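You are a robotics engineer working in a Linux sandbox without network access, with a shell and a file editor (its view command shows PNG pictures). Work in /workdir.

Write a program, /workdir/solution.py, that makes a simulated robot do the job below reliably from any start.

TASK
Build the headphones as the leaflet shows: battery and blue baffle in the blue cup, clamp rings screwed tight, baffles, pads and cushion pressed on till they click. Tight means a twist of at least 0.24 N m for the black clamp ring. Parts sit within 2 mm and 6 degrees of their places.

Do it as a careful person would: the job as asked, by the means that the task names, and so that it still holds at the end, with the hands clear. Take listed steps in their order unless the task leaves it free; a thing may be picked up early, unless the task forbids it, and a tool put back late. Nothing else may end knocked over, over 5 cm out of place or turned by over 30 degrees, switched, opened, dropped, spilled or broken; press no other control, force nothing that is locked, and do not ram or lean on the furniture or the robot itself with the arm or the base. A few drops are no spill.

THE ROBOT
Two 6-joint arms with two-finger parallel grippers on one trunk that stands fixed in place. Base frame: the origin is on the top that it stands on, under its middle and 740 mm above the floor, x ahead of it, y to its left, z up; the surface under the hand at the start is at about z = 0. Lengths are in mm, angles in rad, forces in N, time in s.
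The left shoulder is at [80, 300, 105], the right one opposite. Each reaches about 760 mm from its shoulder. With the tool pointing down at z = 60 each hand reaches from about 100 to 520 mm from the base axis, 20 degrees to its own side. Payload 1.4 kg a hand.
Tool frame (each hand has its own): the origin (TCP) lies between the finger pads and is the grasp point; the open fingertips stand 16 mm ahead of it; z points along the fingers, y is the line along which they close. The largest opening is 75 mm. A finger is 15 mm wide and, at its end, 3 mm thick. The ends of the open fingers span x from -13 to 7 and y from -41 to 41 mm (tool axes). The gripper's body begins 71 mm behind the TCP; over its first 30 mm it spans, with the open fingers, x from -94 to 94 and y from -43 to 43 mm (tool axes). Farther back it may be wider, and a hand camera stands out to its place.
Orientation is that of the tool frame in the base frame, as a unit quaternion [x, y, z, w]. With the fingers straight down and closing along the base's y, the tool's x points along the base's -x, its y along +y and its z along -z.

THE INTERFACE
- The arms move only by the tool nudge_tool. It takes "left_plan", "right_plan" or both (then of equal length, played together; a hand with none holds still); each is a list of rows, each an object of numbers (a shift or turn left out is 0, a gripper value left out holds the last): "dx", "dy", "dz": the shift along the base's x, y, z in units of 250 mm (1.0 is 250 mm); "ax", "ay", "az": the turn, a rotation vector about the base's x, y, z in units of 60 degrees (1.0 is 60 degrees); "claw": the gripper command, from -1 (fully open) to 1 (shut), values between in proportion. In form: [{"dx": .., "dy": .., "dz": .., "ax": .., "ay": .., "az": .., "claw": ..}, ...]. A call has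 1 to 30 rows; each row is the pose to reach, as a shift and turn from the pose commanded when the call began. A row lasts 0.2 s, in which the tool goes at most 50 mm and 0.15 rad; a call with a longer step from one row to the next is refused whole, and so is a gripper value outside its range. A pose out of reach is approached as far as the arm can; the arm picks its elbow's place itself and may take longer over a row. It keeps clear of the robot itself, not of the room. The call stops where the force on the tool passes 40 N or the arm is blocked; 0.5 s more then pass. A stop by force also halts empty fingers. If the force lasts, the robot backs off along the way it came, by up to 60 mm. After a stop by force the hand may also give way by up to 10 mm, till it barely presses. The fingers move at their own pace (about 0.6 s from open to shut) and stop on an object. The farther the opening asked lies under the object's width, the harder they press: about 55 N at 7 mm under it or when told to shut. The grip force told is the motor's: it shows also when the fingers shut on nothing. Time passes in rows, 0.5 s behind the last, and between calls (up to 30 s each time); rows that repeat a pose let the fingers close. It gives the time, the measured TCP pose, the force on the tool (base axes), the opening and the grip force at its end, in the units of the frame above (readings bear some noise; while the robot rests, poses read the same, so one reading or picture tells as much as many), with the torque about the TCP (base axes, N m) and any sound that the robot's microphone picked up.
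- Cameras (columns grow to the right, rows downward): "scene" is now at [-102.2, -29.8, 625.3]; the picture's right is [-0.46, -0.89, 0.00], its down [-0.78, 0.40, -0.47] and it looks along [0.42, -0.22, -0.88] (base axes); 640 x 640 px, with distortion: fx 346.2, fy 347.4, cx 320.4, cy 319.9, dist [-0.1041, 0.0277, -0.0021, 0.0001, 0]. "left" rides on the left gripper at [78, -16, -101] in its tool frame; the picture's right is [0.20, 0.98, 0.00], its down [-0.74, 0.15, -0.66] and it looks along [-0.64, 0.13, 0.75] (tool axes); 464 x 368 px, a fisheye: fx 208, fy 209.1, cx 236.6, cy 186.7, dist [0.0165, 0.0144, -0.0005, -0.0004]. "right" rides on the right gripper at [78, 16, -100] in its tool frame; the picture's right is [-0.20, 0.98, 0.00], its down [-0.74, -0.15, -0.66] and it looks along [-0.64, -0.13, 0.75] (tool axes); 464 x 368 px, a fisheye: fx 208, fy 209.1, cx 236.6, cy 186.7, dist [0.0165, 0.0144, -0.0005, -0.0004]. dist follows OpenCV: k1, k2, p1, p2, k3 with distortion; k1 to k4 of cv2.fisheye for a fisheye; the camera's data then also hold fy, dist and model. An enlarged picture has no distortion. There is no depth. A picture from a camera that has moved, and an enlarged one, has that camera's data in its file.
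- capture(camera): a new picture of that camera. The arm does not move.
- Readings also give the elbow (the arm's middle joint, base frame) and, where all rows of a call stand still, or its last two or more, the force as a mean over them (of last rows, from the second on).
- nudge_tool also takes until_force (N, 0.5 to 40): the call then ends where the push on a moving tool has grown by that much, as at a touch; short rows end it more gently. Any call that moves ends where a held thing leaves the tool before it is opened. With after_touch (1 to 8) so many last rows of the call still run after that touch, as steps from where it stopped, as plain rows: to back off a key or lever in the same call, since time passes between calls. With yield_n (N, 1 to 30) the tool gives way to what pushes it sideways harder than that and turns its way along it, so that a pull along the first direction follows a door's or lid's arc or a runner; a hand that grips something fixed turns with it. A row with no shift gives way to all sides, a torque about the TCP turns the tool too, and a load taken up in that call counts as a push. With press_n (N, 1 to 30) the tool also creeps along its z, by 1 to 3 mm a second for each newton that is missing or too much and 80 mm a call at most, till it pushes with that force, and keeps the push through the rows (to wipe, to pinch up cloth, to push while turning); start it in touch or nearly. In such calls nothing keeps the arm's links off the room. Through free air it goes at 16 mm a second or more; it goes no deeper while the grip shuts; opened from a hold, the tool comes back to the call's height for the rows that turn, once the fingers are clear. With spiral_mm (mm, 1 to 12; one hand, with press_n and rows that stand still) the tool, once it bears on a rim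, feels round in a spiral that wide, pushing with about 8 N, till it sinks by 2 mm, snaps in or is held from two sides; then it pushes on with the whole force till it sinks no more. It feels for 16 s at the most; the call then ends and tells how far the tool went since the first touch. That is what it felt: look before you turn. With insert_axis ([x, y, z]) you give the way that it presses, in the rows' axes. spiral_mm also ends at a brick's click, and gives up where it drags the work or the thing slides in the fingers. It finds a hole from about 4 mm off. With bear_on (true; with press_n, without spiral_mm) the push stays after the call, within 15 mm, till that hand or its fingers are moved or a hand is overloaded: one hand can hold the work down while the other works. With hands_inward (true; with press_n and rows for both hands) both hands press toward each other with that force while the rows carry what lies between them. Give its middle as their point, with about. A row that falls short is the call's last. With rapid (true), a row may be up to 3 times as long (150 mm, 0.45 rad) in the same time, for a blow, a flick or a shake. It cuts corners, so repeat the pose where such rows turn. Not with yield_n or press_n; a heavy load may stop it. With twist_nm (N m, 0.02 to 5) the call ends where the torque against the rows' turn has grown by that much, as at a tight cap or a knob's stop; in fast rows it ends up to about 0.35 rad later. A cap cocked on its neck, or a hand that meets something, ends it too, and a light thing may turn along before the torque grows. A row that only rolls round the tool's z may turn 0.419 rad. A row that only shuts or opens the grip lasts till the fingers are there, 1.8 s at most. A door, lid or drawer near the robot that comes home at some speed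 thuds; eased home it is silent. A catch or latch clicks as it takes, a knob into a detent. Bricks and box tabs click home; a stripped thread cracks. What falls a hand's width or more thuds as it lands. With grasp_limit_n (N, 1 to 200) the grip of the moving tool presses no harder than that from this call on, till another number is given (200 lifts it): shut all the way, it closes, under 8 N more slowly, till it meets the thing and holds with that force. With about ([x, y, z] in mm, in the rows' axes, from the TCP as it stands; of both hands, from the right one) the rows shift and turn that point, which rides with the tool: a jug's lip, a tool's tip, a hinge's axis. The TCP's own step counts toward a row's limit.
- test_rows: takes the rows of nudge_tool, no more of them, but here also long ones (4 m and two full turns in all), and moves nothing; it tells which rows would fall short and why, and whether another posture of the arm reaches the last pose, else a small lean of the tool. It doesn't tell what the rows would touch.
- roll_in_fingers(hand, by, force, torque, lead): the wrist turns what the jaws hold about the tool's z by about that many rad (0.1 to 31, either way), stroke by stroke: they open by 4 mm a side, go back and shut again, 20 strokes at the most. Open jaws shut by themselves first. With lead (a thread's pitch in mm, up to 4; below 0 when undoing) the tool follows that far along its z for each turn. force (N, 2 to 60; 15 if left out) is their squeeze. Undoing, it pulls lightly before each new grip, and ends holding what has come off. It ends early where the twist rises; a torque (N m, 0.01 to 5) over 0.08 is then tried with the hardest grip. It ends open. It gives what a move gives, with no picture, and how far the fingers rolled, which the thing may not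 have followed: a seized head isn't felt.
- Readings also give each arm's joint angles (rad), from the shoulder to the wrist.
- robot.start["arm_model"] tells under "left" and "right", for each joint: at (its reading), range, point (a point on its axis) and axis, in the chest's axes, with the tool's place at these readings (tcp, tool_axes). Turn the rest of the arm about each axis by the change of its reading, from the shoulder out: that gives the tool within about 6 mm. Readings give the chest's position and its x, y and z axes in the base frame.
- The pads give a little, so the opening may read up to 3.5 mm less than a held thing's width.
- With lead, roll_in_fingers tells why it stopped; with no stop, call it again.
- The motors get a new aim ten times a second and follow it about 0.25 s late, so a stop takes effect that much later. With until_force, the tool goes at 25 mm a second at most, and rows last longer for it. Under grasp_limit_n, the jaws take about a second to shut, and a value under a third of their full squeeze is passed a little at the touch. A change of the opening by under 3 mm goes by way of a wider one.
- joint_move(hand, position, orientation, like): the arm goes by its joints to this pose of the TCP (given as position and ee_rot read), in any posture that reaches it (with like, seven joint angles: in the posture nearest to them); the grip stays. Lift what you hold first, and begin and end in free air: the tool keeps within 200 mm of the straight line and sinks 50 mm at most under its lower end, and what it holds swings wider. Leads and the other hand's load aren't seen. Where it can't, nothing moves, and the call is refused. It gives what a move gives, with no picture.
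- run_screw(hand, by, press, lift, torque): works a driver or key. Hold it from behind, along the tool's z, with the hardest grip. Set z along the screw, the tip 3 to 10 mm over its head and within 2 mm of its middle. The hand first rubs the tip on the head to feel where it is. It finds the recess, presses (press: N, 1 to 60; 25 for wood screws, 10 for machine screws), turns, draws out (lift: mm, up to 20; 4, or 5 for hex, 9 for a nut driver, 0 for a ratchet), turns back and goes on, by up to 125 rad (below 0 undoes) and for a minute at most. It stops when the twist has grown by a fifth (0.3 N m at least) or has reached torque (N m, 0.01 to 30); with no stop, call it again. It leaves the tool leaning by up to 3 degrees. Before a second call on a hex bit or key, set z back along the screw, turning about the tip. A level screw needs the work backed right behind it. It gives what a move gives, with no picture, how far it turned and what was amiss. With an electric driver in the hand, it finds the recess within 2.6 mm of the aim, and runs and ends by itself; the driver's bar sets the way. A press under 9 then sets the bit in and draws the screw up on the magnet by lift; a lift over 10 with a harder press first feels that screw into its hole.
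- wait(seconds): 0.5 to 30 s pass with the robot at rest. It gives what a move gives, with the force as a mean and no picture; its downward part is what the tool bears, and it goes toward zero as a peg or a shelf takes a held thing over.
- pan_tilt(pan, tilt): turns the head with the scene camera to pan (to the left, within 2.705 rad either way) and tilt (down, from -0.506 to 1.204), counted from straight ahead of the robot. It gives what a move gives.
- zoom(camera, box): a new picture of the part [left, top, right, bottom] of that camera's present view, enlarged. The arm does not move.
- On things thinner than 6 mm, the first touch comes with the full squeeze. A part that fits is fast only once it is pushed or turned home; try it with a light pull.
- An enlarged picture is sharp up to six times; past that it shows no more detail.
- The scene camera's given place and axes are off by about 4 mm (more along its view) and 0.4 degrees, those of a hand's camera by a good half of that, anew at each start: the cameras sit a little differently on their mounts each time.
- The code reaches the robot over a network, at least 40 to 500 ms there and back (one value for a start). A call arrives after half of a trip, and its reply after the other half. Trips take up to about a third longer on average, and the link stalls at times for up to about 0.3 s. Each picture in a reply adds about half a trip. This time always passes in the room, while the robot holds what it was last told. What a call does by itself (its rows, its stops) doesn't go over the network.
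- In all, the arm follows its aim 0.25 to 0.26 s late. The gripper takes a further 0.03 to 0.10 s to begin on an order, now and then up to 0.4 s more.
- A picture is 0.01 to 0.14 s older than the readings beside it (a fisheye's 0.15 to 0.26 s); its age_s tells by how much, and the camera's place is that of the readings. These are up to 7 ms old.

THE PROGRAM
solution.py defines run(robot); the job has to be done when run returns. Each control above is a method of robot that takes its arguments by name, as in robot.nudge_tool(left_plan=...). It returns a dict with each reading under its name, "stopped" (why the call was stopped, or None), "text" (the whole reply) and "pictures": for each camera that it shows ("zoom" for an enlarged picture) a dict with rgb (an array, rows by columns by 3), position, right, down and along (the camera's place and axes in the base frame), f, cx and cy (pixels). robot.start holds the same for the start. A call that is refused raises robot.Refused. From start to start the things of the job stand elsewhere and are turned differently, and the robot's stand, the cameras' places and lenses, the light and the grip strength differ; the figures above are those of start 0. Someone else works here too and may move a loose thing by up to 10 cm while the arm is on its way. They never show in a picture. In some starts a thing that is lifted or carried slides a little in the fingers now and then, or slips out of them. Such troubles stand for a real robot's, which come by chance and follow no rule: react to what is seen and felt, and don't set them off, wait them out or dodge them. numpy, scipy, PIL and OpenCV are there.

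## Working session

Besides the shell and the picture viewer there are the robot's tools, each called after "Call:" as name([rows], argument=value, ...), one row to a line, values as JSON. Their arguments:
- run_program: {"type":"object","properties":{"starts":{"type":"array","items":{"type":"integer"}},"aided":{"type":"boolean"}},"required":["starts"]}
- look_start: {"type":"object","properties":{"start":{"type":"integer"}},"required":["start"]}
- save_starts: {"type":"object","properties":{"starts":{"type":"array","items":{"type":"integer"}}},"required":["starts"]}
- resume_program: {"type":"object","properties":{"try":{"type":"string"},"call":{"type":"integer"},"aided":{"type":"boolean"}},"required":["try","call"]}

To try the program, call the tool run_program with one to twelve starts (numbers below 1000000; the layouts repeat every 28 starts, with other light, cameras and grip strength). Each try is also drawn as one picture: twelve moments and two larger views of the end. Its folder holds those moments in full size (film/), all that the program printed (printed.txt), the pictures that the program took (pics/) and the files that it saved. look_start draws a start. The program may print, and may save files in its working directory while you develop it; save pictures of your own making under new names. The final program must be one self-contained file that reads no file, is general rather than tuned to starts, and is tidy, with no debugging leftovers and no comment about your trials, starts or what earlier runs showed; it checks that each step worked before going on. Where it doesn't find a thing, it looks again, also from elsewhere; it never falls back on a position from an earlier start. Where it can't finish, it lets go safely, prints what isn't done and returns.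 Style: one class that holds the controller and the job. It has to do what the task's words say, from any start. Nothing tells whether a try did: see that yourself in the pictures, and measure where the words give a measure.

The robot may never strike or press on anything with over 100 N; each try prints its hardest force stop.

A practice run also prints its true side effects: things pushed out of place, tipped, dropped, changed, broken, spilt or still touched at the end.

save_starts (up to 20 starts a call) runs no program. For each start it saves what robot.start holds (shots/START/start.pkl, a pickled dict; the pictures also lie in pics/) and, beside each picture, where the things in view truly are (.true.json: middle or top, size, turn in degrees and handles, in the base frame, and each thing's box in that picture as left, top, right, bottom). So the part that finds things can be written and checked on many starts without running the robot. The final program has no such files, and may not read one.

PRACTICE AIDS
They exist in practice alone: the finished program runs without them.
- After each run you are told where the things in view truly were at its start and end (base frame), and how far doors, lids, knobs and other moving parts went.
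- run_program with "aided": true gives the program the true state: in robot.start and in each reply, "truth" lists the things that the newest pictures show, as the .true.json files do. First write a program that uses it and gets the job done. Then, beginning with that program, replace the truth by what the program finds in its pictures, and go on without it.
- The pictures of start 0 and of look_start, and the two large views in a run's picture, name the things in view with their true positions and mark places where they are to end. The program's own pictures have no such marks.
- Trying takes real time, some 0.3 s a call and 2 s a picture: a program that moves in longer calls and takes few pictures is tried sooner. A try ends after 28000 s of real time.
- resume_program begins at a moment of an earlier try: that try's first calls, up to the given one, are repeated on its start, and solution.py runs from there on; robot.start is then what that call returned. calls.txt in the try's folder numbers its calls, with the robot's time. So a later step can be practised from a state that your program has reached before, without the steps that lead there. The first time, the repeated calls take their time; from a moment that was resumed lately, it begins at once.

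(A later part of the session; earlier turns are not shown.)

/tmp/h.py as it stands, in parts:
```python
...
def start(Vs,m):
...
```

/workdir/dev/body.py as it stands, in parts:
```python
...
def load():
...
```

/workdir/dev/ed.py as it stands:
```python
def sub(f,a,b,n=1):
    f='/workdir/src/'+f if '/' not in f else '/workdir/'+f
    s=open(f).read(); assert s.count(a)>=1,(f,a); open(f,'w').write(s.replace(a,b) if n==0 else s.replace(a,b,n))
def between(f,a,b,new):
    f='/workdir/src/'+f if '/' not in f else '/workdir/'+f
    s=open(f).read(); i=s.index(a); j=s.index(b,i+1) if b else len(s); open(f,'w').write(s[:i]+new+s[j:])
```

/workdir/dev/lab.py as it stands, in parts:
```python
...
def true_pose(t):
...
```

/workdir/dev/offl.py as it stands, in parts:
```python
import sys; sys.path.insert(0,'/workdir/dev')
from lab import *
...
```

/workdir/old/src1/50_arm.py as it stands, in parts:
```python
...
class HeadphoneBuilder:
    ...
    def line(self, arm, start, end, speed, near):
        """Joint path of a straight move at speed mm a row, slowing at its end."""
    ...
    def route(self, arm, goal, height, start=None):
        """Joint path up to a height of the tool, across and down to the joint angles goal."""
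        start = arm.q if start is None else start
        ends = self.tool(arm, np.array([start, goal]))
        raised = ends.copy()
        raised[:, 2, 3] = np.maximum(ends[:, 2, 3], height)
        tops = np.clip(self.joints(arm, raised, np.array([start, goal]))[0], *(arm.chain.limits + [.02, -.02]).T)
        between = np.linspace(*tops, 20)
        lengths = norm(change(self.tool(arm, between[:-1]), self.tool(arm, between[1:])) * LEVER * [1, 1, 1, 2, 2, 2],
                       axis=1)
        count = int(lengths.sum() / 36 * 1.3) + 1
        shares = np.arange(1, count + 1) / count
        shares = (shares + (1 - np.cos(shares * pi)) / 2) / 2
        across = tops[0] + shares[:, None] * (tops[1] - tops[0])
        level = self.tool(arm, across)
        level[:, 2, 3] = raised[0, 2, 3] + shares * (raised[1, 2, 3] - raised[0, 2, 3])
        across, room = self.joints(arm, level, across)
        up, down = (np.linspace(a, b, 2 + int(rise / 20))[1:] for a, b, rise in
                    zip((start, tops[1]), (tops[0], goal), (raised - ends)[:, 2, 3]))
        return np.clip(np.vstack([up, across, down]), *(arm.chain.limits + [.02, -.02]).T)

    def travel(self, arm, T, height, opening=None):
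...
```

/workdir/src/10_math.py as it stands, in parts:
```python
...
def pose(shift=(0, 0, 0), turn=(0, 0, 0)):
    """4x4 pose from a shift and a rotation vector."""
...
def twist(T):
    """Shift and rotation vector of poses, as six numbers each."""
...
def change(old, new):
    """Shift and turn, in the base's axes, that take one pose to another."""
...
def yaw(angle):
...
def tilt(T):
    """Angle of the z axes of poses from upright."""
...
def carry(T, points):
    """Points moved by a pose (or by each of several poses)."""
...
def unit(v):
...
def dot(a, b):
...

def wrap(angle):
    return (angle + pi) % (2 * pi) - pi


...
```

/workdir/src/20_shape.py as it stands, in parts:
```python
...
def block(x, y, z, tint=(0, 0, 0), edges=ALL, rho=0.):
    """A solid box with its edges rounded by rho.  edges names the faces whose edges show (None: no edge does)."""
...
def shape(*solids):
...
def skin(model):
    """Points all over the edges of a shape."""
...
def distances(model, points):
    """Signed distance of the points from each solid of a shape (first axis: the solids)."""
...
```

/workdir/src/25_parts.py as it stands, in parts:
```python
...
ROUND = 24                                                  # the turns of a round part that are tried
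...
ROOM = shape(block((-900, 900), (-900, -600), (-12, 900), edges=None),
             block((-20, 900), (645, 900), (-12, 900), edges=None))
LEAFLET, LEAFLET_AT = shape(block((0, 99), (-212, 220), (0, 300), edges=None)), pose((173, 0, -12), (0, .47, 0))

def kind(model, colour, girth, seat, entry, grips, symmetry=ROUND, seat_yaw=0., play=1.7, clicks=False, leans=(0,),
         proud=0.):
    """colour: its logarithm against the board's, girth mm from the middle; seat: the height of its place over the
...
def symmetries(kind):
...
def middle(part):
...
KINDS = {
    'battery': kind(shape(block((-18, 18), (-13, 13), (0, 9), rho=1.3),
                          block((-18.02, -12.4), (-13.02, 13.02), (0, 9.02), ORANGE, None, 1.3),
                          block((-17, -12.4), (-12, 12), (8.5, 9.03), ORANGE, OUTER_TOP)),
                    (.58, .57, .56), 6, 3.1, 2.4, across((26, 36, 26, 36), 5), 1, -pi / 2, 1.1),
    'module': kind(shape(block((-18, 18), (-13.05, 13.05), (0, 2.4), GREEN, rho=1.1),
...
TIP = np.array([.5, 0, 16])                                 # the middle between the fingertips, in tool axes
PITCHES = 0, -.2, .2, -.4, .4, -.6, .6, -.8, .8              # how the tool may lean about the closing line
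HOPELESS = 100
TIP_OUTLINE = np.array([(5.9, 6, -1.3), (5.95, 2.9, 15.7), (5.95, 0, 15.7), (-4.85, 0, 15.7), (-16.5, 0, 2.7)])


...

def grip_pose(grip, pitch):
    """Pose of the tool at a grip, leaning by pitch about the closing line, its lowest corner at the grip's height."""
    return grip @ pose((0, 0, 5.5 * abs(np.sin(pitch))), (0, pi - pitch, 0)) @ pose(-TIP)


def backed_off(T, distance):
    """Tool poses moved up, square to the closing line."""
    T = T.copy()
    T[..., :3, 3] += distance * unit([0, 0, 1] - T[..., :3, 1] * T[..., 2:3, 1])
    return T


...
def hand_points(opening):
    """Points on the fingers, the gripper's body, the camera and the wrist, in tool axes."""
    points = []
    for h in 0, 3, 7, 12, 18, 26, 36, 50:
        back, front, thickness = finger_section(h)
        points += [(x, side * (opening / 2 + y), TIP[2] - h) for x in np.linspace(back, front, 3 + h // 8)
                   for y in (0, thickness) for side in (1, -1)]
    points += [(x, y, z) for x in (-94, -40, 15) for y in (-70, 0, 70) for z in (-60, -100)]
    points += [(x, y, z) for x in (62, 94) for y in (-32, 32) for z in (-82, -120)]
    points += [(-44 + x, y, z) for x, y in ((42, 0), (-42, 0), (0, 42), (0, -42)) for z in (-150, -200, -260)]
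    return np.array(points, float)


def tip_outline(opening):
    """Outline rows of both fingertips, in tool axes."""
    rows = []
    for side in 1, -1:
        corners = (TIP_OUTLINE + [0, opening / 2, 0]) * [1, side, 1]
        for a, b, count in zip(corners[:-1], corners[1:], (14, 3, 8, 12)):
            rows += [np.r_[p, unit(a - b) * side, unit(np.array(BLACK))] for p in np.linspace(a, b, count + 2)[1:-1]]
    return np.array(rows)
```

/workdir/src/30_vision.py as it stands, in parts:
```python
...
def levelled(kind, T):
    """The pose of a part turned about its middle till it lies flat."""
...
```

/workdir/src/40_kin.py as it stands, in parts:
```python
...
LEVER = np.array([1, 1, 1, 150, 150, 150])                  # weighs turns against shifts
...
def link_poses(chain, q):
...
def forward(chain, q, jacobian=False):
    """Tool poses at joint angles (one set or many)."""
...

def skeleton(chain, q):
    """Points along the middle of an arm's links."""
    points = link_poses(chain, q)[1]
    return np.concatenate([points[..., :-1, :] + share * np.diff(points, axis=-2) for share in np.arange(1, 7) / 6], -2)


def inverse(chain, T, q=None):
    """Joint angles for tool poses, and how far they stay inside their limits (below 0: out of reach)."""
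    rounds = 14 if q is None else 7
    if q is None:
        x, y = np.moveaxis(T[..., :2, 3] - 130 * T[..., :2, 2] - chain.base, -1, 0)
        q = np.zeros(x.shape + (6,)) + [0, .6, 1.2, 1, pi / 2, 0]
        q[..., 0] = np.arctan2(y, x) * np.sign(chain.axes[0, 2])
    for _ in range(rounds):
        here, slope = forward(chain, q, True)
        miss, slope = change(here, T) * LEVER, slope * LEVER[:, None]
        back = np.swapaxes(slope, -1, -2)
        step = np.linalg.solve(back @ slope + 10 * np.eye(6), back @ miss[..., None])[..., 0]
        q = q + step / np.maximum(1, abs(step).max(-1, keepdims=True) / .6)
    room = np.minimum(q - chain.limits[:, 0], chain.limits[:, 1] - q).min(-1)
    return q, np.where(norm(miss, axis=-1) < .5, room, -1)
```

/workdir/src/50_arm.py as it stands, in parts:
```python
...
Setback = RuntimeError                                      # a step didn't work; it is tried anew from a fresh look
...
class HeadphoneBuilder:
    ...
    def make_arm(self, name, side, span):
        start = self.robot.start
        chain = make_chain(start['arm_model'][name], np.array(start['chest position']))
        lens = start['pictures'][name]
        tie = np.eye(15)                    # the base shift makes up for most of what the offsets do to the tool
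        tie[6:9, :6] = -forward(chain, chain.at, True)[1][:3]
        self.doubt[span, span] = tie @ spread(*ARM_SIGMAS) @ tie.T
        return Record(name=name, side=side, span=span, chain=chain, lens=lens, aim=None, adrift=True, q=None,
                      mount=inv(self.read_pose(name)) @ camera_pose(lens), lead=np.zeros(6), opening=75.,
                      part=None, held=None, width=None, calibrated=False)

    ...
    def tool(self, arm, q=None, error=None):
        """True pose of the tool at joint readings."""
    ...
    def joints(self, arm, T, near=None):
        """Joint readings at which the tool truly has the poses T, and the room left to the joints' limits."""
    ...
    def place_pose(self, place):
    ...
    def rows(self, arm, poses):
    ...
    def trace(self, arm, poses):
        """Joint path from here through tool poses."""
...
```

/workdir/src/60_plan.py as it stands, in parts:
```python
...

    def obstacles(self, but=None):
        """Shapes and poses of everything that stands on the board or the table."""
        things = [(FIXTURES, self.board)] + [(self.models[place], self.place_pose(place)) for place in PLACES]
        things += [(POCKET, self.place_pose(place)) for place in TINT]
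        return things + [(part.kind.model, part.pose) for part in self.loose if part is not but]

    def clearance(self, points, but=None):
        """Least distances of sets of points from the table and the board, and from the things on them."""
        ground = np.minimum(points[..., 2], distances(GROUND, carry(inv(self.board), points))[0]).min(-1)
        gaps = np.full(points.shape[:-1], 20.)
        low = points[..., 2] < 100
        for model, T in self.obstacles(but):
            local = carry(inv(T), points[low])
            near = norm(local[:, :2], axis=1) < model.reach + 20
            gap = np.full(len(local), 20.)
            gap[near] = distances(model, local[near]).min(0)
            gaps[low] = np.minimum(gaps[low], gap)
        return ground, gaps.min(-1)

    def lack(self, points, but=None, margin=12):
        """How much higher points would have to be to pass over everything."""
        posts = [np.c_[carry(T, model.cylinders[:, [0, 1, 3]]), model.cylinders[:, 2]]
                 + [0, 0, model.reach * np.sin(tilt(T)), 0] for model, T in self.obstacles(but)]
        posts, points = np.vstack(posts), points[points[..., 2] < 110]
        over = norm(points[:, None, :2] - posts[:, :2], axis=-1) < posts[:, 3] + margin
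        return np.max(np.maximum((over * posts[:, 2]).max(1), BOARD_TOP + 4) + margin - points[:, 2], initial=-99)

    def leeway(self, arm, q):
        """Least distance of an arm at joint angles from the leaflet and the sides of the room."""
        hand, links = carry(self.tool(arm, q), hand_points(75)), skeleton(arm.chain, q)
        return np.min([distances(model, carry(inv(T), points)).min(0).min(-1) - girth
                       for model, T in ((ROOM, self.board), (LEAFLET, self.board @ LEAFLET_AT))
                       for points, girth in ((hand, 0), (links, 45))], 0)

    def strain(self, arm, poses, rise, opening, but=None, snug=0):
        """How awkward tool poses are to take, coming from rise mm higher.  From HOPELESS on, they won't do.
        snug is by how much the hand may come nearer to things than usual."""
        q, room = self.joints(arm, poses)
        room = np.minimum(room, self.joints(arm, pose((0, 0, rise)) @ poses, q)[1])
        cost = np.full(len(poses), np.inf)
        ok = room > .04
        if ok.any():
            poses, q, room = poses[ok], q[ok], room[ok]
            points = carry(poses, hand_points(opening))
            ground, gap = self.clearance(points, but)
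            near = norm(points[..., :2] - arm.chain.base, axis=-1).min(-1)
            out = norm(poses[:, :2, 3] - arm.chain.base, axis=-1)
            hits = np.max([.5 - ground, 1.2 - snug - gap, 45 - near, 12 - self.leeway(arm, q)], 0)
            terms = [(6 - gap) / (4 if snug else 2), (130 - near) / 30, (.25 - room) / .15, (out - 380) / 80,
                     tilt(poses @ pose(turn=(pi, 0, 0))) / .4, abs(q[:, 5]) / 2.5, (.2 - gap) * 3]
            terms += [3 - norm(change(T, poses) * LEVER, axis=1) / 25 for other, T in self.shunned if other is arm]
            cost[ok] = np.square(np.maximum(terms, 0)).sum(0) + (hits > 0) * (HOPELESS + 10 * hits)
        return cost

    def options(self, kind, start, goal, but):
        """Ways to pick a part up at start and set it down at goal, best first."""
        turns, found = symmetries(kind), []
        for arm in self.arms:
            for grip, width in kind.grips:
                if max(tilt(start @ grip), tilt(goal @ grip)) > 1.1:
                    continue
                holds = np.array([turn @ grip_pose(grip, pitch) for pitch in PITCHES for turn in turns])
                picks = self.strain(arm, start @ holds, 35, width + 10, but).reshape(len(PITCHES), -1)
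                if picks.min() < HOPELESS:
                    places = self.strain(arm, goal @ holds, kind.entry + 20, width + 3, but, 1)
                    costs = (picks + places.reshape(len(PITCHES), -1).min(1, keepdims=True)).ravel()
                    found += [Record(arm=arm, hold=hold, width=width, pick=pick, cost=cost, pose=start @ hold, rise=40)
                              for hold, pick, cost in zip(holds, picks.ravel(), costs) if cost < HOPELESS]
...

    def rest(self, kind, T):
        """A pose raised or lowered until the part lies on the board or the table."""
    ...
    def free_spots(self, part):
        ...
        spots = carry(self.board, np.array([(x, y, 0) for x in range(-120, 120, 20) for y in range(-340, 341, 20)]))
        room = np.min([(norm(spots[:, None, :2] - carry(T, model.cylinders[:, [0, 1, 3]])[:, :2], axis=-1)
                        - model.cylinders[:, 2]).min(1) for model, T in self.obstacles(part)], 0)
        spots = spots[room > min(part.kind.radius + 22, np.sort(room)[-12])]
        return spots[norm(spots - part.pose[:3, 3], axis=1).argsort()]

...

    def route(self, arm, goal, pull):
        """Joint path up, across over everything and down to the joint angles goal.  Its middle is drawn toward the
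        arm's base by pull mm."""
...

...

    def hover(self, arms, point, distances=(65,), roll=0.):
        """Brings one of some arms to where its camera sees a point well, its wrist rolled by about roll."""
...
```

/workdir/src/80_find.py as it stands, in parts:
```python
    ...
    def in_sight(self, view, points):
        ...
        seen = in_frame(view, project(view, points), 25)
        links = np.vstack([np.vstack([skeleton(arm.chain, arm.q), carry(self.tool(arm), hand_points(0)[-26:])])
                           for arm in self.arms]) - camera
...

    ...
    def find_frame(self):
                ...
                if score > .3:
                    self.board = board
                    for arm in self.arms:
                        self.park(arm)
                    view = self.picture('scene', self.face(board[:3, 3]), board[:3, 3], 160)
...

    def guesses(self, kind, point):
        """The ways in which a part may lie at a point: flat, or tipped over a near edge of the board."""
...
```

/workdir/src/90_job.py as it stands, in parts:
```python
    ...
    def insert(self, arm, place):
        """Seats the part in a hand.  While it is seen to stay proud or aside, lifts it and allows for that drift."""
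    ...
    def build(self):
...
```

```bash
cd /workdir; cp -r src old/src_029; cat > /tmp/e.py <<'E'
import sys; sys.path.insert(0,'/workdir/dev')
from ed import *
sub('25_parts.py','''LEAFLET, LEAFLET_AT =''','''TRUNK = shape(*[block((34, 86), (y - 97, y + 97), (-9, 50), edges=None) for y in (-300, 300)],
              block((-150, 30), (-30, 30), (-9, 600), edges=None))
LEAFLET, LEAFLET_AT =''')
between('25_parts.py','def grip_pose','def backed_off','''def grip_pose(grip, pitch):
    """Pose of the tool at a grip, leaning by pitch about the closing line.  The fingers' lowest corner is at the
    grip's height, and near its middle."""
    aside = np.clip(8 * pitch, -3, 3)
    return grip @ pose((0, 0, (5.5 - abs(aside)) * abs(np.sin(pitch))), (0, pi - pitch, 0)) @ pose(-TIP - [aside, 0, 0])


''')
between('25_parts.py','    points += [(x, y, z) for x in (-94','def tip_outline','''    return np.vstack([points, HAND_BODY])


''')
sub('25_parts.py','''TIP_OUTLINE =''','''HAND_BODY = np.array([*product((-90, -40, 15), (-62, 0, 62), (-60, -85)), *product((62, 96), (-28, 28), (-85, -148)),
                      *product((-74, -14), (-30, 30), (-150, -200, -260))], float)
TIP_OUTLINE =''')
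sub('80_find.py','hand_points(0)[-26:]','HAND_BODY')
between('60_plan.py','    def leeway','    def options','''    def leeway(self, arm, q):
        """Least distance of an arm at joint angles from the leaflet, the sides of the room, the trunk, its own upper
        arm and the other arm at its home."""
        hand, links = carry(self.tool(arm, q), hand_points(75)), skeleton(arm.chain, q)
        gaps = [distances(model, carry(inv(T), points)).min(0).min(-1) - girth
                for model, T in ((ROOM, self.board), (LEAFLET, self.board @ LEAFLET_AT))
                for points, girth in ((hand, 0), (links, 45))]
        gaps += [distances(TRUNK, hand).min(0).min(-1), nearest(hand, links[..., :12, :]) - 30]
        other = self.arms[arm.side > 0]
        gaps += [nearest(np.concatenate([hand[..., -len(HAND_BODY):, :], links], -2), self.body(other, other.home)) - 45]
        return np.min(gaps, 0)

    def body(self, arm, q):
        """Points on an arm and its hand."""
        return np.vstack([skeleton(arm.chain, q), carry(self.tool(arm, q), HAND_BODY)])

    def strain(self, arm, poses, rise, opening, but=None, snug=0):
        """How awkward tool poses are to take, coming from rise mm higher.  From HOPELESS on, they won't do.
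        snug is by how much the hand may come nearer to things than usual."""
        q, room = self.joints(arm, poses)
        room = np.minimum(room, self.joints(arm, pose((0, 0, rise)) @ poses, q)[1])
        cost = np.full(len(poses), np.inf)
        ok = (room > .04) & ~self.is_shunned(arm, poses)
        if ok.any():
            poses, q, room = poses[ok], q[ok], room[ok]
            ground, gap = self.clearance(carry(poses, hand_points(opening)), but)
            leeway, out = self.leeway(arm, q), norm(poses[:, :2, 3] - arm.chain.base, axis=-1)
            hits = np.max([.5 - ground, 1.2 - snug - gap, 8 - leeway], 0)
            terms = [(6 - gap) / (4 if snug else 2), (60 - leeway) / 25, (.25 - room) / .15, (out - 380) / 80,
                     tilt(poses @ pose(turn=(pi, 0, 0))) / .4, abs(q[:, 5]) / 2.5, (.2 - gap) * 3]
            cost[ok] = np.square(np.maximum(terms, 0)).sum(0) + (hits > 0) * (HOPELESS + 10 * hits)
        return cost

    def is_shunned(self, arm, poses):
        gaps = [norm(change(T, poses) * LEVER, axis=-1) for other, T in self.shunned if other is arm]
        return np.min(gaps, 0) < 25 if gaps else np.zeros(poses.shape[:-2], bool)

''')
sub('80_find.py','''        links = np.vstack([np.vstack([skeleton(arm.chain, arm.q), carry(self.tool(arm), HAND_BODY)])
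                           for arm in self.arms]) - camera
''','''        links = np.vstack([self.body(arm, arm.q) for arm in self.arms]) - camera
''')
between('40_kin.py','def skeleton','def inverse','''def skeleton(chain, q):
    """Six points along the middle of each of an arm's links, from its base on."""
    points = link_poses(chain, q)[1]
    along = points[..., :-1, None, :] + np.diff(points, axis=-2)[..., None, :] * np.arange(1, 7)[:, None] / 6
    return along.reshape(points.shape[:-2] + (30, 3))


''')
sub('10_math.py','def wrap(angle):\n    return (angle + pi) % (2 * pi) - pi\n','''def nearest(a, b):
    """Least distance between two sets of points (or between each pair of such sets)."""
    squares = dot(a, a)[..., None] + dot(b, b)[..., None, :] - 2 * a @ np.swapaxes(b, -1, -2)
    return np.sqrt(abs(squares.min((-1, -2))))
''')
between('60_plan.py','    def route','    def hover','''    def route(self, arm, goal, pull, aside):
        """Joint path up, across over everything and down to the joint angles goal.  Its middle is drawn toward the
        arm's base by pull mm, and away from the arm's side of the room by aside mm."""
        ends = np.array([arm.q, goal])
        body = hand_points(max(arm.opening, 40))
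        if arm.part:
            body = np.vstack([body, carry(arm.held, arm.part.kind.skin[::len(arm.part.kind.skin) // 80 + 1])])
        tips = self.tool(arm, ends)
        tops, raised_tips = ends, tips.copy()
        for _ in range(2):
            between = self.tool(arm, np.linspace(*tops, 20))
            length = norm(change(between[:-1], between[1:]) * LEVER * [1, 1, 1, 2, 2, 2], axis=1).sum()
            shares = np.linspace(0, 1, int((length + 2 * np.hypot(pull, aside)) / 28) + 2)
            shares = (shares + (1 - np.cos(shares * pi)) / 2)[:, None] / 2
            across = tops[0] + shares * (tops[1] - tops[0])
            level = self.tool(arm, across)
            detour = pull * unit(level[:, :2, 3] - arm.chain.base) + [0, aside * arm.side]
            level[:, :2, 3] -= detour * np.sin(shares * pi)
            level[:, 2, 3] = tips[:, 2, 3].min()
            height = level[0, 2, 3] + self.lack(carry(level, body), arm.part)
            raised_tips[:, 2, 3] = np.maximum(tips[:, 2, 3], height)
            level[:, 2, 3] = raised_tips[0, 2, 3] + shares[:, 0] * np.diff(raised_tips[:, 2, 3])
            across = np.clip(self.joints(arm, level, across)[0], *(arm.chain.limits + [.02, -.02]).T)
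            tops = across[[0, -1]]
        up, down = (np.linspace(a, b, 2 + int(rise / 20))[1:] for a, b, rise in
                    zip((arm.q, tops[1]), (tops[0], goal), (raised_tips - tips)[:, 2, 3]))
        return np.vstack([up, across[1:], down])

    def objection(self, arm, path):
        """What the robot says against a joint path, if anything."""
        text = self.call('test_rows', **{arm.name + '_plan': self.rows(arm, forward(arm.chain, path))})['text']
        return text if 'fall short' in text else ''

    def plan(self, arm, T, then):
        """A joint path to a tool pose, from which the pose then is in reach, or None if there is no clear one."""
        goal, room = self.joints(arm, T)
        last = [goal, self.joints(arm, then, goal)[0]]
        for pull, aside in DETOURS if room > 0 else ():
            path = self.route(arm, goal, pull, aside)
            leeway = self.leeway(arm, path)
            if leeway.min() > min(25, min(leeway[0], leeway[-1]) - 5):
                objection = self.objection(arm, np.vstack([path[:-1:len(path) // 12 + 1], last]))
                if not objection:
                    return path
                if 'no clear posture' in objection:
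                    break
        return None

    def travel(self, choices, opening=None):
        """Goes over the first of some choices (of an arm and a pose for it) to which there is a way, as far above it
        as that choice's rise, and returns it."""
        for _, choice in zip(range(25), (choice for choice in choices if not self.is_shunned(choice.arm, choice.pose))):
            self.park(self.arms[choice.arm.side > 0])
            path = self.plan(choice.arm, backed_off(choice.pose, choice.rise), choice.pose)
            if path is not None:
                self.follow(choice.arm, path, opening)
                return choice
            self.shunned.append((choice.arm, choice.pose))
        raise Setback('no way for the arm to get there')

    def ranked(self, arm, poses, costs, rise=0):
        return [Record(arm=arm, pose=poses[k], cost=costs[k], rise=rise) for k in costs.argsort() if costs[k] < HOPELESS]

    def make_homes(self):
        """Chooses where each arm waits: as far out to its side as the room allows."""
        for arm in self.arms:
            angle = arm.side * np.arcsin(np.clip(arm.side * self.board[1, 3] + 130, -90, 230) / 230)
            T = pose((*arm.chain.base, 110), (0, 0, angle)) @ pose((230, 0, 0)) @ grip_pose(np.eye(4), 0)
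            arm.home = self.joints(arm, T)[0]

    def park(self, arm):
        T = self.tool(arm, arm.home)
        if norm(change(self.tool(arm), T) * LEVER) > 30:
            path = self.plan(arm, T, T)
            if path is None:
                raise Setback(f'no way back for the {arm.name} arm')
            self.follow(arm, path, None if arm.part else 75)

''')
sub('50_arm.py','aim=None, adrift=True, q=None,','aim=None, adrift=True, q=None, home=None,')
sub('80_find.py','''                    self.board = board
''','''                    self.board = board
                    self.make_homes()
''')
sub('25_parts.py','HOPELESS = 100\n','''HOPELESS = 100
DETOURS = sorted(product((0, 80, -80, 160, -160), (0, 70, 140, -70)), key=norm)
''')
E
python3 /tmp/e.py; grep -n "wrap(" src/*.py dev/lab.py; cat > dev/fake.py <<'E'
"""kinematic dry run of the whole job with perfect perception"""
from lab import *
import core
LAY=pickle.load(open('/workdir/dev/layouts.pkl','rb'))
HS=np.array([[-1,37,-4,21],[1,-39,-1,17],[-37,45,-43,24],[-38,-56,-30,9],[4,61,-53,13],[-3,-55,-53,21],[83,21,-97,7],[85,19,-135,27],[67,17,-114,27],[-31,-13,-97,52],[10,0,-70,10],[-85,0,-70,12],[-82,60,-67,18],[-75,-53,-68,26.]])
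def box(P,lo,hi):
    g=np.maximum(np.array(lo)-P,P-np.array(hi)); return norm(np.maximum(g,0),axis=-1)+np.minimum(g.max(-1),0)
def body_gap(arm,Q):
    T=forward(arm.chain,Q); L=link_poses(arm.chain,Q)[1]; B=np.r_[arm.chain.base,0]
    P=carry(T,HS[:,:3]*[1,-arm.side,1]); U=unit(L[:,2]-L[:,1])[:,None]; V=P-L[:,1][:,None]; s=np.clip(dot(V,U),0,260)
    P1=carry(np.array([yaw(-q[0]) for q in Q]),P-B)
    return (np.min([box(P-B,(-25.9,-98.8,-99),(25.9,98.8,59.2)),box(P1,(-36,-23.5,-99),(34.3,23.5,141)),norm(V-s[...,None]*U,axis=-1)-37.8],0)-HS[:,3]).min(1)
core.locate=lambda view,kind,g,*a:Record(pose=g[0],score=1.); core.favour=lambda view,kind,found,*a:found
class Fake(HeadphoneBuilder):
    def __init__(s,n,seed=0):
        st=pickle.load(open('/workdir/shots/%d/start.pkl'%n,'rb')); super().__init__(Record(start=st,Refused=KeyError)); F,P,miss=LAY[n]; s.n=n; s.rng=np.random.default_rng(seed*100+n)
        s.board=pose((*F,12)); s.make_homes(); s.notes=[]; s.nrows=0; s.worst=99; s.asks=0; s.step=''
        for a in s.arms: a.aim=forward(a.chain,a.q); a.adrift=False
        for k,t in P:
            K=KINDS[k]; c=np.array(t['centre']); Tt=true_pose(t)
            G=[Tt] if t['tilt']<3 else s.guesses(K,c*[1,1,0])
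            if t['tilt']>=3: G=[min(G,key=lambda T:abs(np.degrees(tilt(T))-t['tilt'])+3*abs(twist(inv(Tt)@levelled(K,T))[5]))]
            s.loose.append(Record(name=k,kind=K,pose=s.rest(K,G[0]),merit=2,sure=False))
        for k in miss:
            p=Record(name=k,kind=KINDS[k],pose=pose((*F,12)),merit=2,sure=False); s.loose.append(p); s.shove(p,500)
        for p in s.loose:
            if seed and s.rng.random()<.3: s.shove(p,100)
    def shove(s,p,r):
        for _ in range(500):
            d=s.rng.uniform(-r,r,2); c=middle(p)[:2]+d; l=c-s.board[:2,3]
            if norm(d)>r or c[0]<80 or not(-352<l[0]<238 and abs(l[1])<425) or (l[0]>165-p.kind.radius and abs(l[1])<230+p.kind.radius): continue
            T=s.rest(p.kind,pose((*d,0))@p.pose) if tilt(p.pose)>1.2 else s.guesses(p.kind,np.r_[c,0])[-1 if p.kind.symmetry==ROUND else 0]
            room=min((norm(c-carry(X,m.cylinders[:,[0,1,3]])[:,:2],axis=-1)-m.cylinders[:,2]).min() for m,X in s.obstacles(p))
            if room>p.kind.radius+8 and min(box(np.r_[c-a.chain.base,0],(-36,-100,-9),(36,100,9)) for a in s.arms)>p.kind.radius+15 and norm(c)>90: p.pose=T; return
    def call(s,c,**k): return dict(stopped=None)
    def objection(s,arm,path):
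        s.asks+=1; Q=np.vstack([np.linspace(a,b,4)[1:] for a,b in zip([arm.q,*path[:-1]],path)]); g=body_gap(arm,Q); o=s.arms[arm.side>0]
        g=np.minimum(g,[nearest(s.body(arm,q),s.body(o,o.q))-55 for q in Q])
        return '' if g.min()>0 else 'no clear posture' if g[-1]<0 else 'fall short'
    def command(s,arm,Q,opening=None,**k):
        if opening is not None: arm.opening=opening
        Q=np.array(Q); s.nrows+=len(Q); lim=np.minimum(Q-arm.chain.limits[:,0],arm.chain.limits[:,1]-Q).min(); g=body_gap(arm,Q).min(); lw=s.leeway(arm,Q).min()
        jump=abs(np.diff(np.vstack([arm.q,Q]),axis=0)).max()
        if lim<-.01 or g<-4 or lw<0 or jump>.35: s.notes.append('%s: %s lim %.2f body %.0f lee %.0f jump %.2f'%(s.step,[f.name for f in traceback.extract_stack()][-5:-1],lim,g,lw,jump))
        arm.q=Q[-1]; arm.aim=forward(arm.chain,arm.q); return 'twist_nm' in k
    def follow(s,arm,path,opening=None,push=0,**k): s.clicked=s.clicked or push>0; return s.command(arm,path,opening,**k)
    def anchor(s,arm): arm.adrift=False
    def jaws(s,arm,o,force=200): arm.opening=o if o else 53 if force==25 else s.width-1
    def pick(s,part,o,seen): s.width=o.width; super().pick(part,o,seen)
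    def look(s,*a): return Record(blockers=[],pose=None)
    def find_fingers(s,a): return True
    def fix(s,a,v): return True
    def see(s,arm,part): part.sure=True; return part.pose
    def check_hold(s,arm,v): pass
    def examine(s,*a): return True
    def survey(s,w):
        for a in s.arms: s.park(a)
    def wiggle(s,arm,T,top,bottom): s.command(arm,s.trace(arm,[pose((0,0,z))@T for z in np.linspace(top,max(bottom,0),4)]))
    def approach(s,part,goal):
        o,seen,stop=r=super().approach(part,goal); p=pitch_of(o.hold)
        if stop is not None or o.cost>6 or abs(p)>.3: s.notes.append('%s %s c%.0f p%.1f t%.0f%s'%(s.step,o.arm.name[0],o.cost,p,np.degrees(tilt(part.pose)),'' if stop is None else ' STOP'))
        return r
    def attempt(s,action,*a):
        s.step=' '.join(a)
        def act(*a):
            try: return action(*a)
            except Setback as e: s.notes.append('%s SETBACK %s %s'%(s.step,e,[f.name for f in traceback.extract_tb(e.__traceback__)][2:-1])); raise
        return super().attempt(act,*a)
def pitch_of(H): return -np.arcsin(H[2,0])
if __name__=='__main__':
    import io,contextlib
    seed=int(sys.argv[1])
    for n in map(int,sys.argv[2:]):
        t=time.time(); b=Fake(n,seed)
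        with contextlib.redirect_stdout(io.StringIO()): b.build()
        N=list(dict.fromkeys(b.notes)); print(n,'OK' if not b.steps else 'FAIL',b.board[:2,3],'%.0fs rows %d asks %d |'%(time.time()-t,b.nrows,b.asks),' | '.join(N),flush=True)
E
cd dev; export OMP_NUM_THREADS=1 OPENBLAS_NUM_THREADS=1; (python3 fake.py 0 $(seq 0 2 27) > /tmp/f0.txt 2>&1 &); timeout 560 python3 fake.py 0 $(seq 1 2 27) > /tmp/f1.txt 2>&1; sort -n /tmp/f0.txt /tmp/f1.txt | cut -c1-700
```

```text
0 OK [ 358. -235.] 6s rows 1708 asks 48 | felt blue l c5 p0.4 t0 | driver red r c3 p-0.4 t40 | driver blue r c5 p0.6 t40 | grille blue l c6 p0.4 t0 | ring blue l c6 p0.4 t0
1 OK [308.  65.] 11s rows 1815 asks 53 | cushion band r c0 p0.0 t0 STOP | cushion band l c6 p0.4 t0
2 OK [358.  65.] 12s rows 2107 asks 53 | : ['hover', 'travel', 'park', 'follow'] lim 0.02 body 61 lee 60 jump 0.61 | : ['calibrate', 'hover', 'travel', 'follow'] lim 0.02 body 69 lee 60 jump 0.69 | : ['prepare', 'survey', 'park', 'follow'] lim 0.02 body 61 lee 59 jump 0.81 | module red: ['insert', 'bring', 'travel', 'follow'] lim 0.07 body 123 lee 38 jump 0.67 | felt blue: ['approach', 'travel', 'park', 'follow'] lim 0.02 body 61 lee 60 jump 0.37 | ring red r c7 p0.6 t11 | pad red: ['approach', 'approach', 'travel', 'follow'] lim 0.02 body 70 lee 40 jump 0.66 | pad red: ['insert', 'bring', 'travel', 'follow'] lim 0.02 body 75 lee 49 jump 0.77 | cushion band: ['approach', 'approach', 'travel'
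3 OK [ 358. -135.] 15s rows 2030 asks 56 | module red r c10 p0.6 t0 | felt red r c5 p-0.4 t0 STOP | ring red r c5 p0.6 t20 | cushion band r c1 p0.4 t20 STOP
4 OK [358.  65.] 5s rows 1629 asks 49 | cushion band r c11 p0.6 t0
5 FAIL [308. 215.] 49s rows 2150 asks 91 | driver red: ['insert', 'bring', 'travel', 'follow'] lim 0.02 body 71 lee 42 jump 0.43 | driver red: ['assemble', 'let_go', 'glide', 'follow'] lim -0.08 body 56 lee 43 jump 0.09 | driver blue l c6 p-0.6 t40 | ring red: ['approach', 'approach', 'travel', 'follow'] lim 0.02 body 97 lee 41 jump 0.67 | ring red r c6 p0.4 t0 | ring red: ['insert', 'bring', 'travel', 'follow'] lim 0.02 body 71 lee 41 jump 0.76 | cushion band: ['approach', 'approach', 'travel', 'follow'] lim 0.02 body 75 lee 42 jump 0.42 | cushion band r c9 p0.0 t90 STOP | cushion band SETBACK no way for the arm to get there ['set_down', 'bring'] | cushion band: ['hover', 'travel', 'park', 
6 OK [358.  15.] 10s rows 1743 asks 52 | ring red r c1 p0.4 t32 | cushion band r c1 p0.0 t0 STOP | cushion band r c8 p0.4 t0
7 OK [358. -35.] 7s rows 1663 asks 49 | ring red r c2 p-0.4 t20 | cushion band r c7 p-0.2 t0
8 OK [358. -35.] 6s rows 1625 asks 49 | felt red r c1 p0.4 t25 | pad red: ['insert', 'bring', 'travel', 'follow'] lim 0.02 body 96 lee 32 jump 0.43 | cushion band r c7 p-0.2 t0
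9 OK [358. 165.] 11s rows 1703 asks 51 | module red l c4 p0.4 t0 | driver red r c4 p-0.4 t40 | cushion band r c2 p0.2 t0 STOP
10 OK [358. 165.] 10s rows 1817 asks 53 | cushion band r c2 p0.2 t0 STOP | cushion band l c6 p0.4 t0
11 FAIL [ 358. -235.] 33s rows 1814 asks 56 | felt blue r c16 p-0.8 t25 STOP | blue baffle blue l c5 p0.4 t0 | grille blue l c6 p0.4 t0 | ring blue r c2 p0.4 t20 | pad red r c3 p0.4 t12 | cushion band SETBACK no way to bring the cushion to its place ['approach', 'approach']
12 FAIL [358.  65.] 20s rows 1576 asks 55 | felt red r c1 p0.4 t25 | cushion band SETBACK no way to bring the cushion to its place ['approach', 'approach']
13 OK [358.  65.] 7s rows 1620 asks 49 | red baffle red r c6 p0.4 t0 | cushion band r c10 p0.6 t0
14 OK [358.  65.] 15s rows 2145 asks 52 | : ['hover', 'travel', 'park', 'follow'] lim 0.02 body 61 lee 60 jump 0.52 | : ['calibrate', 'hover', 'travel', 'follow'] lim 0.02 body 69 lee 60 jump 0.54 | : ['prepare', 'survey', 'park', 'follow'] lim 0.02 body 61 lee 59 jump 0.58 | module red r c3 p0.4 t29 | felt red r c3 p0.6 t38 | ring red: ['approach', 'approach', 'travel', 'follow'] lim 0.02 body 96 lee 88 jump 0.65 | ring red: ['insert', 'bring', 'travel', 'follow'] lim 0.02 body 109 lee 97 jump 0.46 | pad red: ['insert', 'bring', 'travel', 'follow'] lim 0.26 body 178 lee 34 jump 0.42 | cushion band: ['approach', 'hover', 'travel', 'follow'] lim 0.02 body 71 lee 39 jump 0.74 | cushion band r 
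15 OK [358. -35.] 6s rows 1656 asks 49 | driver red r c2 p0.4 t27 | pad red r c4 p0.4 t6 | cushion band r c6 p0.4 t0
16 FAIL [358. 165.] 14s rows 707 asks 34 | driver blue SETBACK no way to bring the driver to its place ['approach', 'approach']
17 FAIL [ 308. -285.] 78s rows 2060 asks 110 | module red SETBACK no way for the arm to get there ['approach', 'approach'] | module red l c0 p0.0 t0 STOP | module red l c1 p0.0 t0 STOP | driver blue l c9 p0.6 t0 | ring red: ['insert', 'bring', 'travel', 'follow'] lim 0.02 body 58 lee 43 jump 0.47 | ring blue l c9 p0.6 t0 | pad red: ['approach', 'approach', 'travel', 'follow'] lim 0.02 body 78 lee 67 jump 0.64 | pad red r c3 p0.4 t12 | cushion band: ['approach', 'hover', 'travel', 'follow'] lim 0.02 body 75 lee 62 jump 0.42 | cushion band SETBACK no way to bring the cushion to its place ['approach', 'approach'] | : ['act', 'withdraw', 'park', 'follow'] lim 0.02 body 61 lee 66 jump 0.54
18 OK [ 358. -235.] 5s rows 1618 asks 46 | driver blue l c6 p0.4 t0 | grille blue l c6 p0.4 t0 | ring blue l c5 p0.4 t0 | cushion band r c10 p0.6 t0
19 OK [ 358. -235.] 13s rows 1702 asks 46 | grille blue l c6 p0.4 t0 | ring blue l c5 p0.4 t0
20 OK [358. -35.] 5s rows 1646 asks 49 | felt red r c1 p0.4 t25 | cushion band r c5 p0.4 t0
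21 FAIL [ 358. -135.] 34s rows 360 asks 21 | module red SETBACK no way for the arm to get there ['approach', 'approach'] | module red SETBACK no way to bring the module to its place ['approach', 'approach']
22 OK [358.  65.] 21s rows 1784 asks 56 | module red l c2 p-0.2 t29 STOP | cushion band r c0 p0.0 t0 STOP | cushion band l c9 p0.4 t0
23 OK [358. -35.] 5s rows 1644 asks 49 | cushion band r c6 p0.4 t0
24 OK [358.  65.] 25s rows 1890 asks 54 | felt blue l c3 p0.6 t38 | driver red r c7 p-0.2 t0 | cushion band r c0 p0.0 t0 STOP | cushion band l c7 p0.4 t0
25 OK [358. 165.] 8s rows 1755 asks 53 | cushion band r c12 p0.6 t0 STOP
26 OK [358. 165.] 10s rows 1860 asks 54 | module red SETBACK no way for the arm to get there ['insert', 'bring'] | cushion band r c6 p0.0 t90 STOP | cushion band: ['approach', 'approach', 'travel', 'follow'] lim 0.02 body 62 lee 44 jump 0.73 | cushion band l c8 p0.2 t42
27 OK [358. 165.] 10s rows 1773 asks 53 | cushion band r c1 p0.2 t0 STOP
```

```bash
cd /workdir/dev; cat > /tmp/t.py <<'E'
import sys; sys.path.insert(0,'/workdir/dev')
from fake import *
class F2(Fake):
    def route(s,arm,goal,pull,aside):
        P=super().route(arm,goal,pull,aside); s.last=(arm.q,goal,pull,aside); return P
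    def command(s,arm,Q,*a,**k):
        D=abs(np.diff(np.vstack([arm.q,Q]),axis=0))
        if D.max()>.5 and s.k>0:
            s.k-=1; i=D.max(1).argmax(); print(s.step,arm.name,s.last,i,len(Q)); print(np.c_[Q,forward(arm.chain,Q)[:,:3,3]][max(0,i-4):i+4])
        return super().command(arm,Q,*a,**k)
b=F2(2); b.k=4; b.build()
E
python3 /tmp/t.py; python3 -c "
import pickle;print(pickle.load(open('/workdir/shots/2/start.pkl','rb'))['arm_model']['right'])"
```

```text
 right (array([0.01, 0.45, 1.28, 1.43, 1.57, 0.01]), array([-0.29,  0.01,  1.81,  1.32,  1.57, -0.  ]), 0, 0) 9 24
[[   0.01    0.42    0.92    1.49    1.57    0.01  445.1  -295.37  216.15]
 [   0.01    0.42    0.86    1.5     1.57    0.01  449.54 -295.33  232.75]
 [   0.01    0.42    0.8     1.51    1.57    0.01  452.96 -295.3   249.54]
 [   0.01    0.41    0.74    1.52    1.57    0.01  455.37 -295.28  266.43]
 [  -0.03    0.7     0.14    1.52    1.57    0.01  531.23 -311.01  315.28]
 [  -0.08    0.75    0.05    1.52    1.57    0.01  539.79 -336.31  314.62]
 [  -0.14    0.45    0.56    1.52    1.57    0.    470.36 -356.76  301.09]
 [  -0.2     0.34    0.75    1.52    1.57    0.    434.34 -375.72  292.17]]
 right (array([-0.29,  0.01,  1.81,  1.32,  1.57, -0.  ]), array([0.93, 0.27, 1.54, 1.09, 1.61, 0.14]), 0, 0) 22 42
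[[   0.19    0.52    0.49    1.52    1.58    0.05  482.5  -218.5   292.09]
 [   0.25    0.62    0.33    1.52    1.59    0.06  498.43 -185.85  299.65]
 [   0.32    0.68    0.21    1.52    1.59    0.07  503.63 -153.22  302.37]
 [   0.38    0.88    0.05    1.52    1.59    0.08  527.43 -110.94  254.09]
 [   0.45    0.44    0.75    1.32    1.59    0.08  459.64 -107.69  272.07]
 [   0.51    0.44    0.77    1.29    1.59    0.09  450.51  -80.9   269.04]
 [   0.57    0.44    0.78    1.27    1.6     0.1   440.04  -55.26  266.53]
 [   0.63    0.68    0.31    1.51    1.6     0.1   437.    -24.92  276.57]]
 right (array([ 0.88,  0.34,  1.44,  1.24,  1.35, -1.07]), array([-0.29,  0.01,  1.81,  1.32,  1.57, -0.  ]), 0, 0) 17 49
[[   0.75    1.      0.05    1.52    1.38   -0.95  453.96   63.77  199.66]
 [   0.72    1.      0.05    1.52    1.38   -0.92  465.2    48.63  202.75]
 [   0.68    0.99    0.05    1.52    1.39   -0.88  476.59   32.09  205.91]
 [   0.64    0.98    0.05    1.52    1.4    -0.85  487.96   14.2   209.09]
 [   0.6     0.36    0.87    1.16    1.4    -0.81  449.62  -38.78  292.05]
 [   0.56    0.36    0.86    1.17    1.41   -0.77  456.62  -58.44  292.05]
 [   0.51    0.35    0.86    1.19    1.42   -0.73  462.8   -78.92  292.05]
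 [   0.47    0.35    0.86    1.2     1.43   -0.69  468.03 -100.04  292.05]]
module red right (array([ 0.14,  0.26,  1.81,  1.07,  1.57, -1.17]), array([ 0.99,  0.57,  1.38,  1.19,  1.57, -0.59]), -80, 0) 17 45
[[   0.23    0.45    0.92    1.05    1.57   -1.11  562.91 -220.57  254.09]
 [   0.26    0.54    0.79    1.11    1.57   -1.08  571.19 -201.14  254.09]
 [   0.3     0.65    0.59    1.2     1.57   -1.06  578.64 -179.42  254.09]
 [   0.34    0.9     0.11    1.43    1.57   -1.03  581.74 -156.65  251.33]
 [   0.38    0.59    0.78    1.08    1.57   -1.01  567.14 -138.61  233.97]
 [   0.42    0.59    0.81    1.05    1.57   -0.98  561.6  -115.98  228.1 ]
 [   0.46    0.6     0.8     1.05    1.57   -0.95  553.4   -93.32  222.31]
 [   0.51    0.62    0.78    1.06    1.57   -0.92  543.14  -70.81  217.83]]
The headphones are built.
{'at': [0.0082, 0.44646, 0.0, 1.28421, 1.42681, 1.56591, 0.01082], 'range': [[-2.58309, 3.01942], [-1.53589, 2.05949], [0.0, 0.0], [0.03491, 3.05433], [-1.53589, 1.53589], [0.03491, 3.10669], [-2.05949, 2.05949]], 'point': [[60.0, -300.0, -40.9], [80.0, -299.8, 0.0], [80.0, -299.8, 0.0], [194.0, -298.9, 238.1], [445.4, -296.8, 258.3], [483.7, -296.5, 183.7], [443.7, -296.7, 149.1]], 'axis': [[0.0, 0.0, 1.0], [-0.0083, 1.0, 0.0], [0.0, 0.0, 0.0], [-0.0083, 1.0, 0.0], [-0.0083, 1.0, 0.0], [-0.9998, -0.0083, 0.0159], [-0.016, 0.0047, -0.9999]], 'slides': [False, False, False, False, False, False, False], 'tcp': [397.6, -295.9, 18.8], 'tool_axes': [[-0.9999, 0.0025, 0.016], [0.0026, 1.0, 0.0047], [-0.016, 0.0047, -0.9999]]}
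```

```bash
cd /workdir/dev; cat > /tmp/e.py <<'E'
from ed import *
between('60_plan.py','    def lack','    def leeway','''    def posts(self, but=None):
        """Rows of x, y, top and radius of upright cylinders round everything that stands on the board or the table."""
        posts = [np.c_[carry(T, model.cylinders[:, [0, 1, 3]]), model.cylinders[:, 2]] for model, T in self.fixed()]
        for part in self.loose:
            if part is not but:
                points, at = carry(part.pose, part.kind.skin), middle(part)[:2]
                posts.append([*at, points[:, 2].max(), norm(points[:, :2] - at, axis=1).max()])
        return np.vstack(posts)

    def lack(self, points, but=None, margin=12):
        """How much higher points would have to be to pass over everything."""
        posts, points = self.posts(but), points[points[..., 2] < 110]
        over = norm(points[:, None, :2] - posts[:, :2], axis=-1) < posts[:, 3] + margin
        return np.max(np.maximum((over * posts[:, 2]).max(1), BOARD_TOP + 4) + margin - points[:, 2], initial=-99)

''')
between('60_plan.py','    def obstacles','    def clearance','''    def fixed(self):
        """Shapes and poses of the board's fixtures and of the frame with what it holds."""
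        things = [(FIXTURES, self.board)] + [(self.models[place], self.place_pose(place)) for place in PLACES]
        return things + [(POCKET, self.place_pose(place)) for place in TINT]

    def obstacles(self, but=None):
        return self.fixed() + [(part.kind.model, part.pose) for part in self.loose if part is not but]

''')
between('60_plan.py','        room = np.min([(norm(spots','        spots = spots[room','''        posts = self.posts(part)
        room = (norm(spots[:, None, :2] - posts[:, :2], axis=-1) - posts[:, 3]).min(1)
''')
sub('60_plan.py','''            across = np.clip(self.joints(arm, level, across)[0], *(arm.chain.limits + [.02, -.02]).T)
''','''            across, room = self.joints(arm, level, across)
            if room.min() < -.3:
                return None
            across = np.clip(across, *(arm.chain.limits + [.02, -.02]).T)
''')
sub('60_plan.py','''            leeway = self.leeway(arm, path)
''','''            if path is None:
                continue
            leeway = self.leeway(arm, path)
''')
E
PYTHONPATH=. python3 /tmp/e.py; cat > /tmp/t.py <<'E'
import sys; sys.path.insert(0,'/workdir/dev')
from fake import *
def why(s,arm,poses,rise,opening,but):
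    q,room=s.joints(arm,poses); r2=s.joints(arm,pose((0,0,rise))@poses,q)[1]; g,gap=s.clearance(carry(poses,hand_points(opening)),but)
    return np.c_[room,r2,g,gap,s.leeway(arm,q),q]
for n,name in (11,'cushion'),(12,'cushion'),(17,'cushion'),(21,'module'):
    b=Fake(n); p=[p for p in b.loose if p.name==name][0]
    if name=='cushion': b.loose=[p]
    print(n,name,b.board[:2,3],middle(p),'z axis',p.pose[:3,2],'x',p.pose[:3,0])
    for arm in b.arms:
        if norm(middle(p)[:2]-arm.chain.base)>620: continue
        for gi,(grip,w) in enumerate(p.kind.grips):
            if tilt(p.pose@grip)>1.1: continue
            for turn in symmetries(p.kind):
                P=np.array([p.pose@turn@grip_pose(grip,x) for x in (-.8,-.4,0,.4,.8)]); W=why(b,arm,P,35,w+10,p)
                if W[:,0].max()>-.3: print(arm.name,gi); print(W[W[:,0]>-.3].round(2))
E
python3 /tmp/t.py
```

```text
11 cushion [ 358. -235.] [ 540.   -599.     17.39] z axis [0. 1. 0.] x [-0.11  0.   -0.99]
right 3
[[ 0.95  0.82 16.88 20.   95.45 -0.64  0.8   1.17  0.59  1.18 -0.52]]
12 cushion [358.  65.] [ 553.  -212.    15.5] z axis [0. 0. 1.] x [-0.99 -0.14  0.  ]
right 0
[[ 0.07 -1.   19.   20.   22.17  0.09  1.03  0.65  1.47  1.57  1.52]
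 [-0.04 -1.   19.   20.    7.64  0.23  1.09  0.52  1.58  1.97  1.67]]
right 1
[[  0.04  -1.    19.    20.   -15.59   0.27   1.06   0.58   1.5    1.57  -1.44]
 [  0.03  -1.    19.    20.     1.11   0.12   1.04   0.61   1.5    1.17  -1.59]
 [ -0.21  -1.    19.    20.    46.56  -0.02   1.24   0.31   1.75   0.78  -1.8 ]]
17 cushion [ 308. -285.] [ 480.   -553.     21.79] z axis [-0.49  0.87  0.1 ] x [-0.21  0.   -0.98]
right 2
[[ 0.21  0.21 13.22 13.72 32.62 -0.83  0.78  1.32  0.98  0.95  1.85]
 [ 0.13  0.08 13.55 20.   16.45 -0.71  0.87  0.98  1.31  1.33  1.93]]
right 3
[[ 0.42  0.28 13.7  20.   32.62 -0.68  0.83  1.04  1.12  0.96 -1.11]]
21 module [ 358. -135.] [ 136.  -364.     4.6] z axis [0. 0. 1.] x [-0.63 -0.78  0.  ]
right 0
[[  0.41   0.24  -2.83  20.   -22.44  -1.7    0.25   2.48   1.13   1.19   0.4 ]
 [  0.45   0.27   5.2   20.   -19.82  -1.52  -0.24   2.61   1.08   1.31   0.69]
 [  0.39   0.27   5.2   20.    -8.8   -1.12  -0.63   2.67   1.11   1.57   1.13]
 [  0.22   0.15   5.2   20.    -7.48  -0.43  -0.64   2.65   1.23   1.96   1.84]]
right 0
[[ 0.41  0.24 -3.53 15.17 14.8   0.33  0.24  2.49  1.12  1.96 -0.41]
 [ 0.44  0.27  5.2  20.   -5.25  0.14 -0.26  2.62  1.08  1.84 -0.71]
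 [ 0.38  0.27  5.2  20.    0.84 -0.27 -0.64  2.67  1.11  1.57 -1.17]
 [ 0.18  0.14  5.2  20.   -8.14 -0.97 -0.62  2.65  1.24  1.19 -1.88]]
right 1
[[ 0.22  0.09 -4.44 10.97 19.91 -0.69  0.47  2.16  1.31  1.58 -0.  ]
 [ 0.41  0.25  5.2  20.    8.99 -0.69  0.04  2.38  1.13  1.57 -0.01]
 [ 0.47  0.37  5.2  20.    0.41 -0.69 -0.45  2.59  1.    1.57 -0.01]
 [ 0.29  0.4   5.2  20.   -3.64 -0.71 -1.04  2.76  1.02  1.56 -0.02]]
right 1
[[  0.08   0.08  -2.83  20.   -22.52   2.49  -0.18   2.97   1.16   1.55   0.02]]
```

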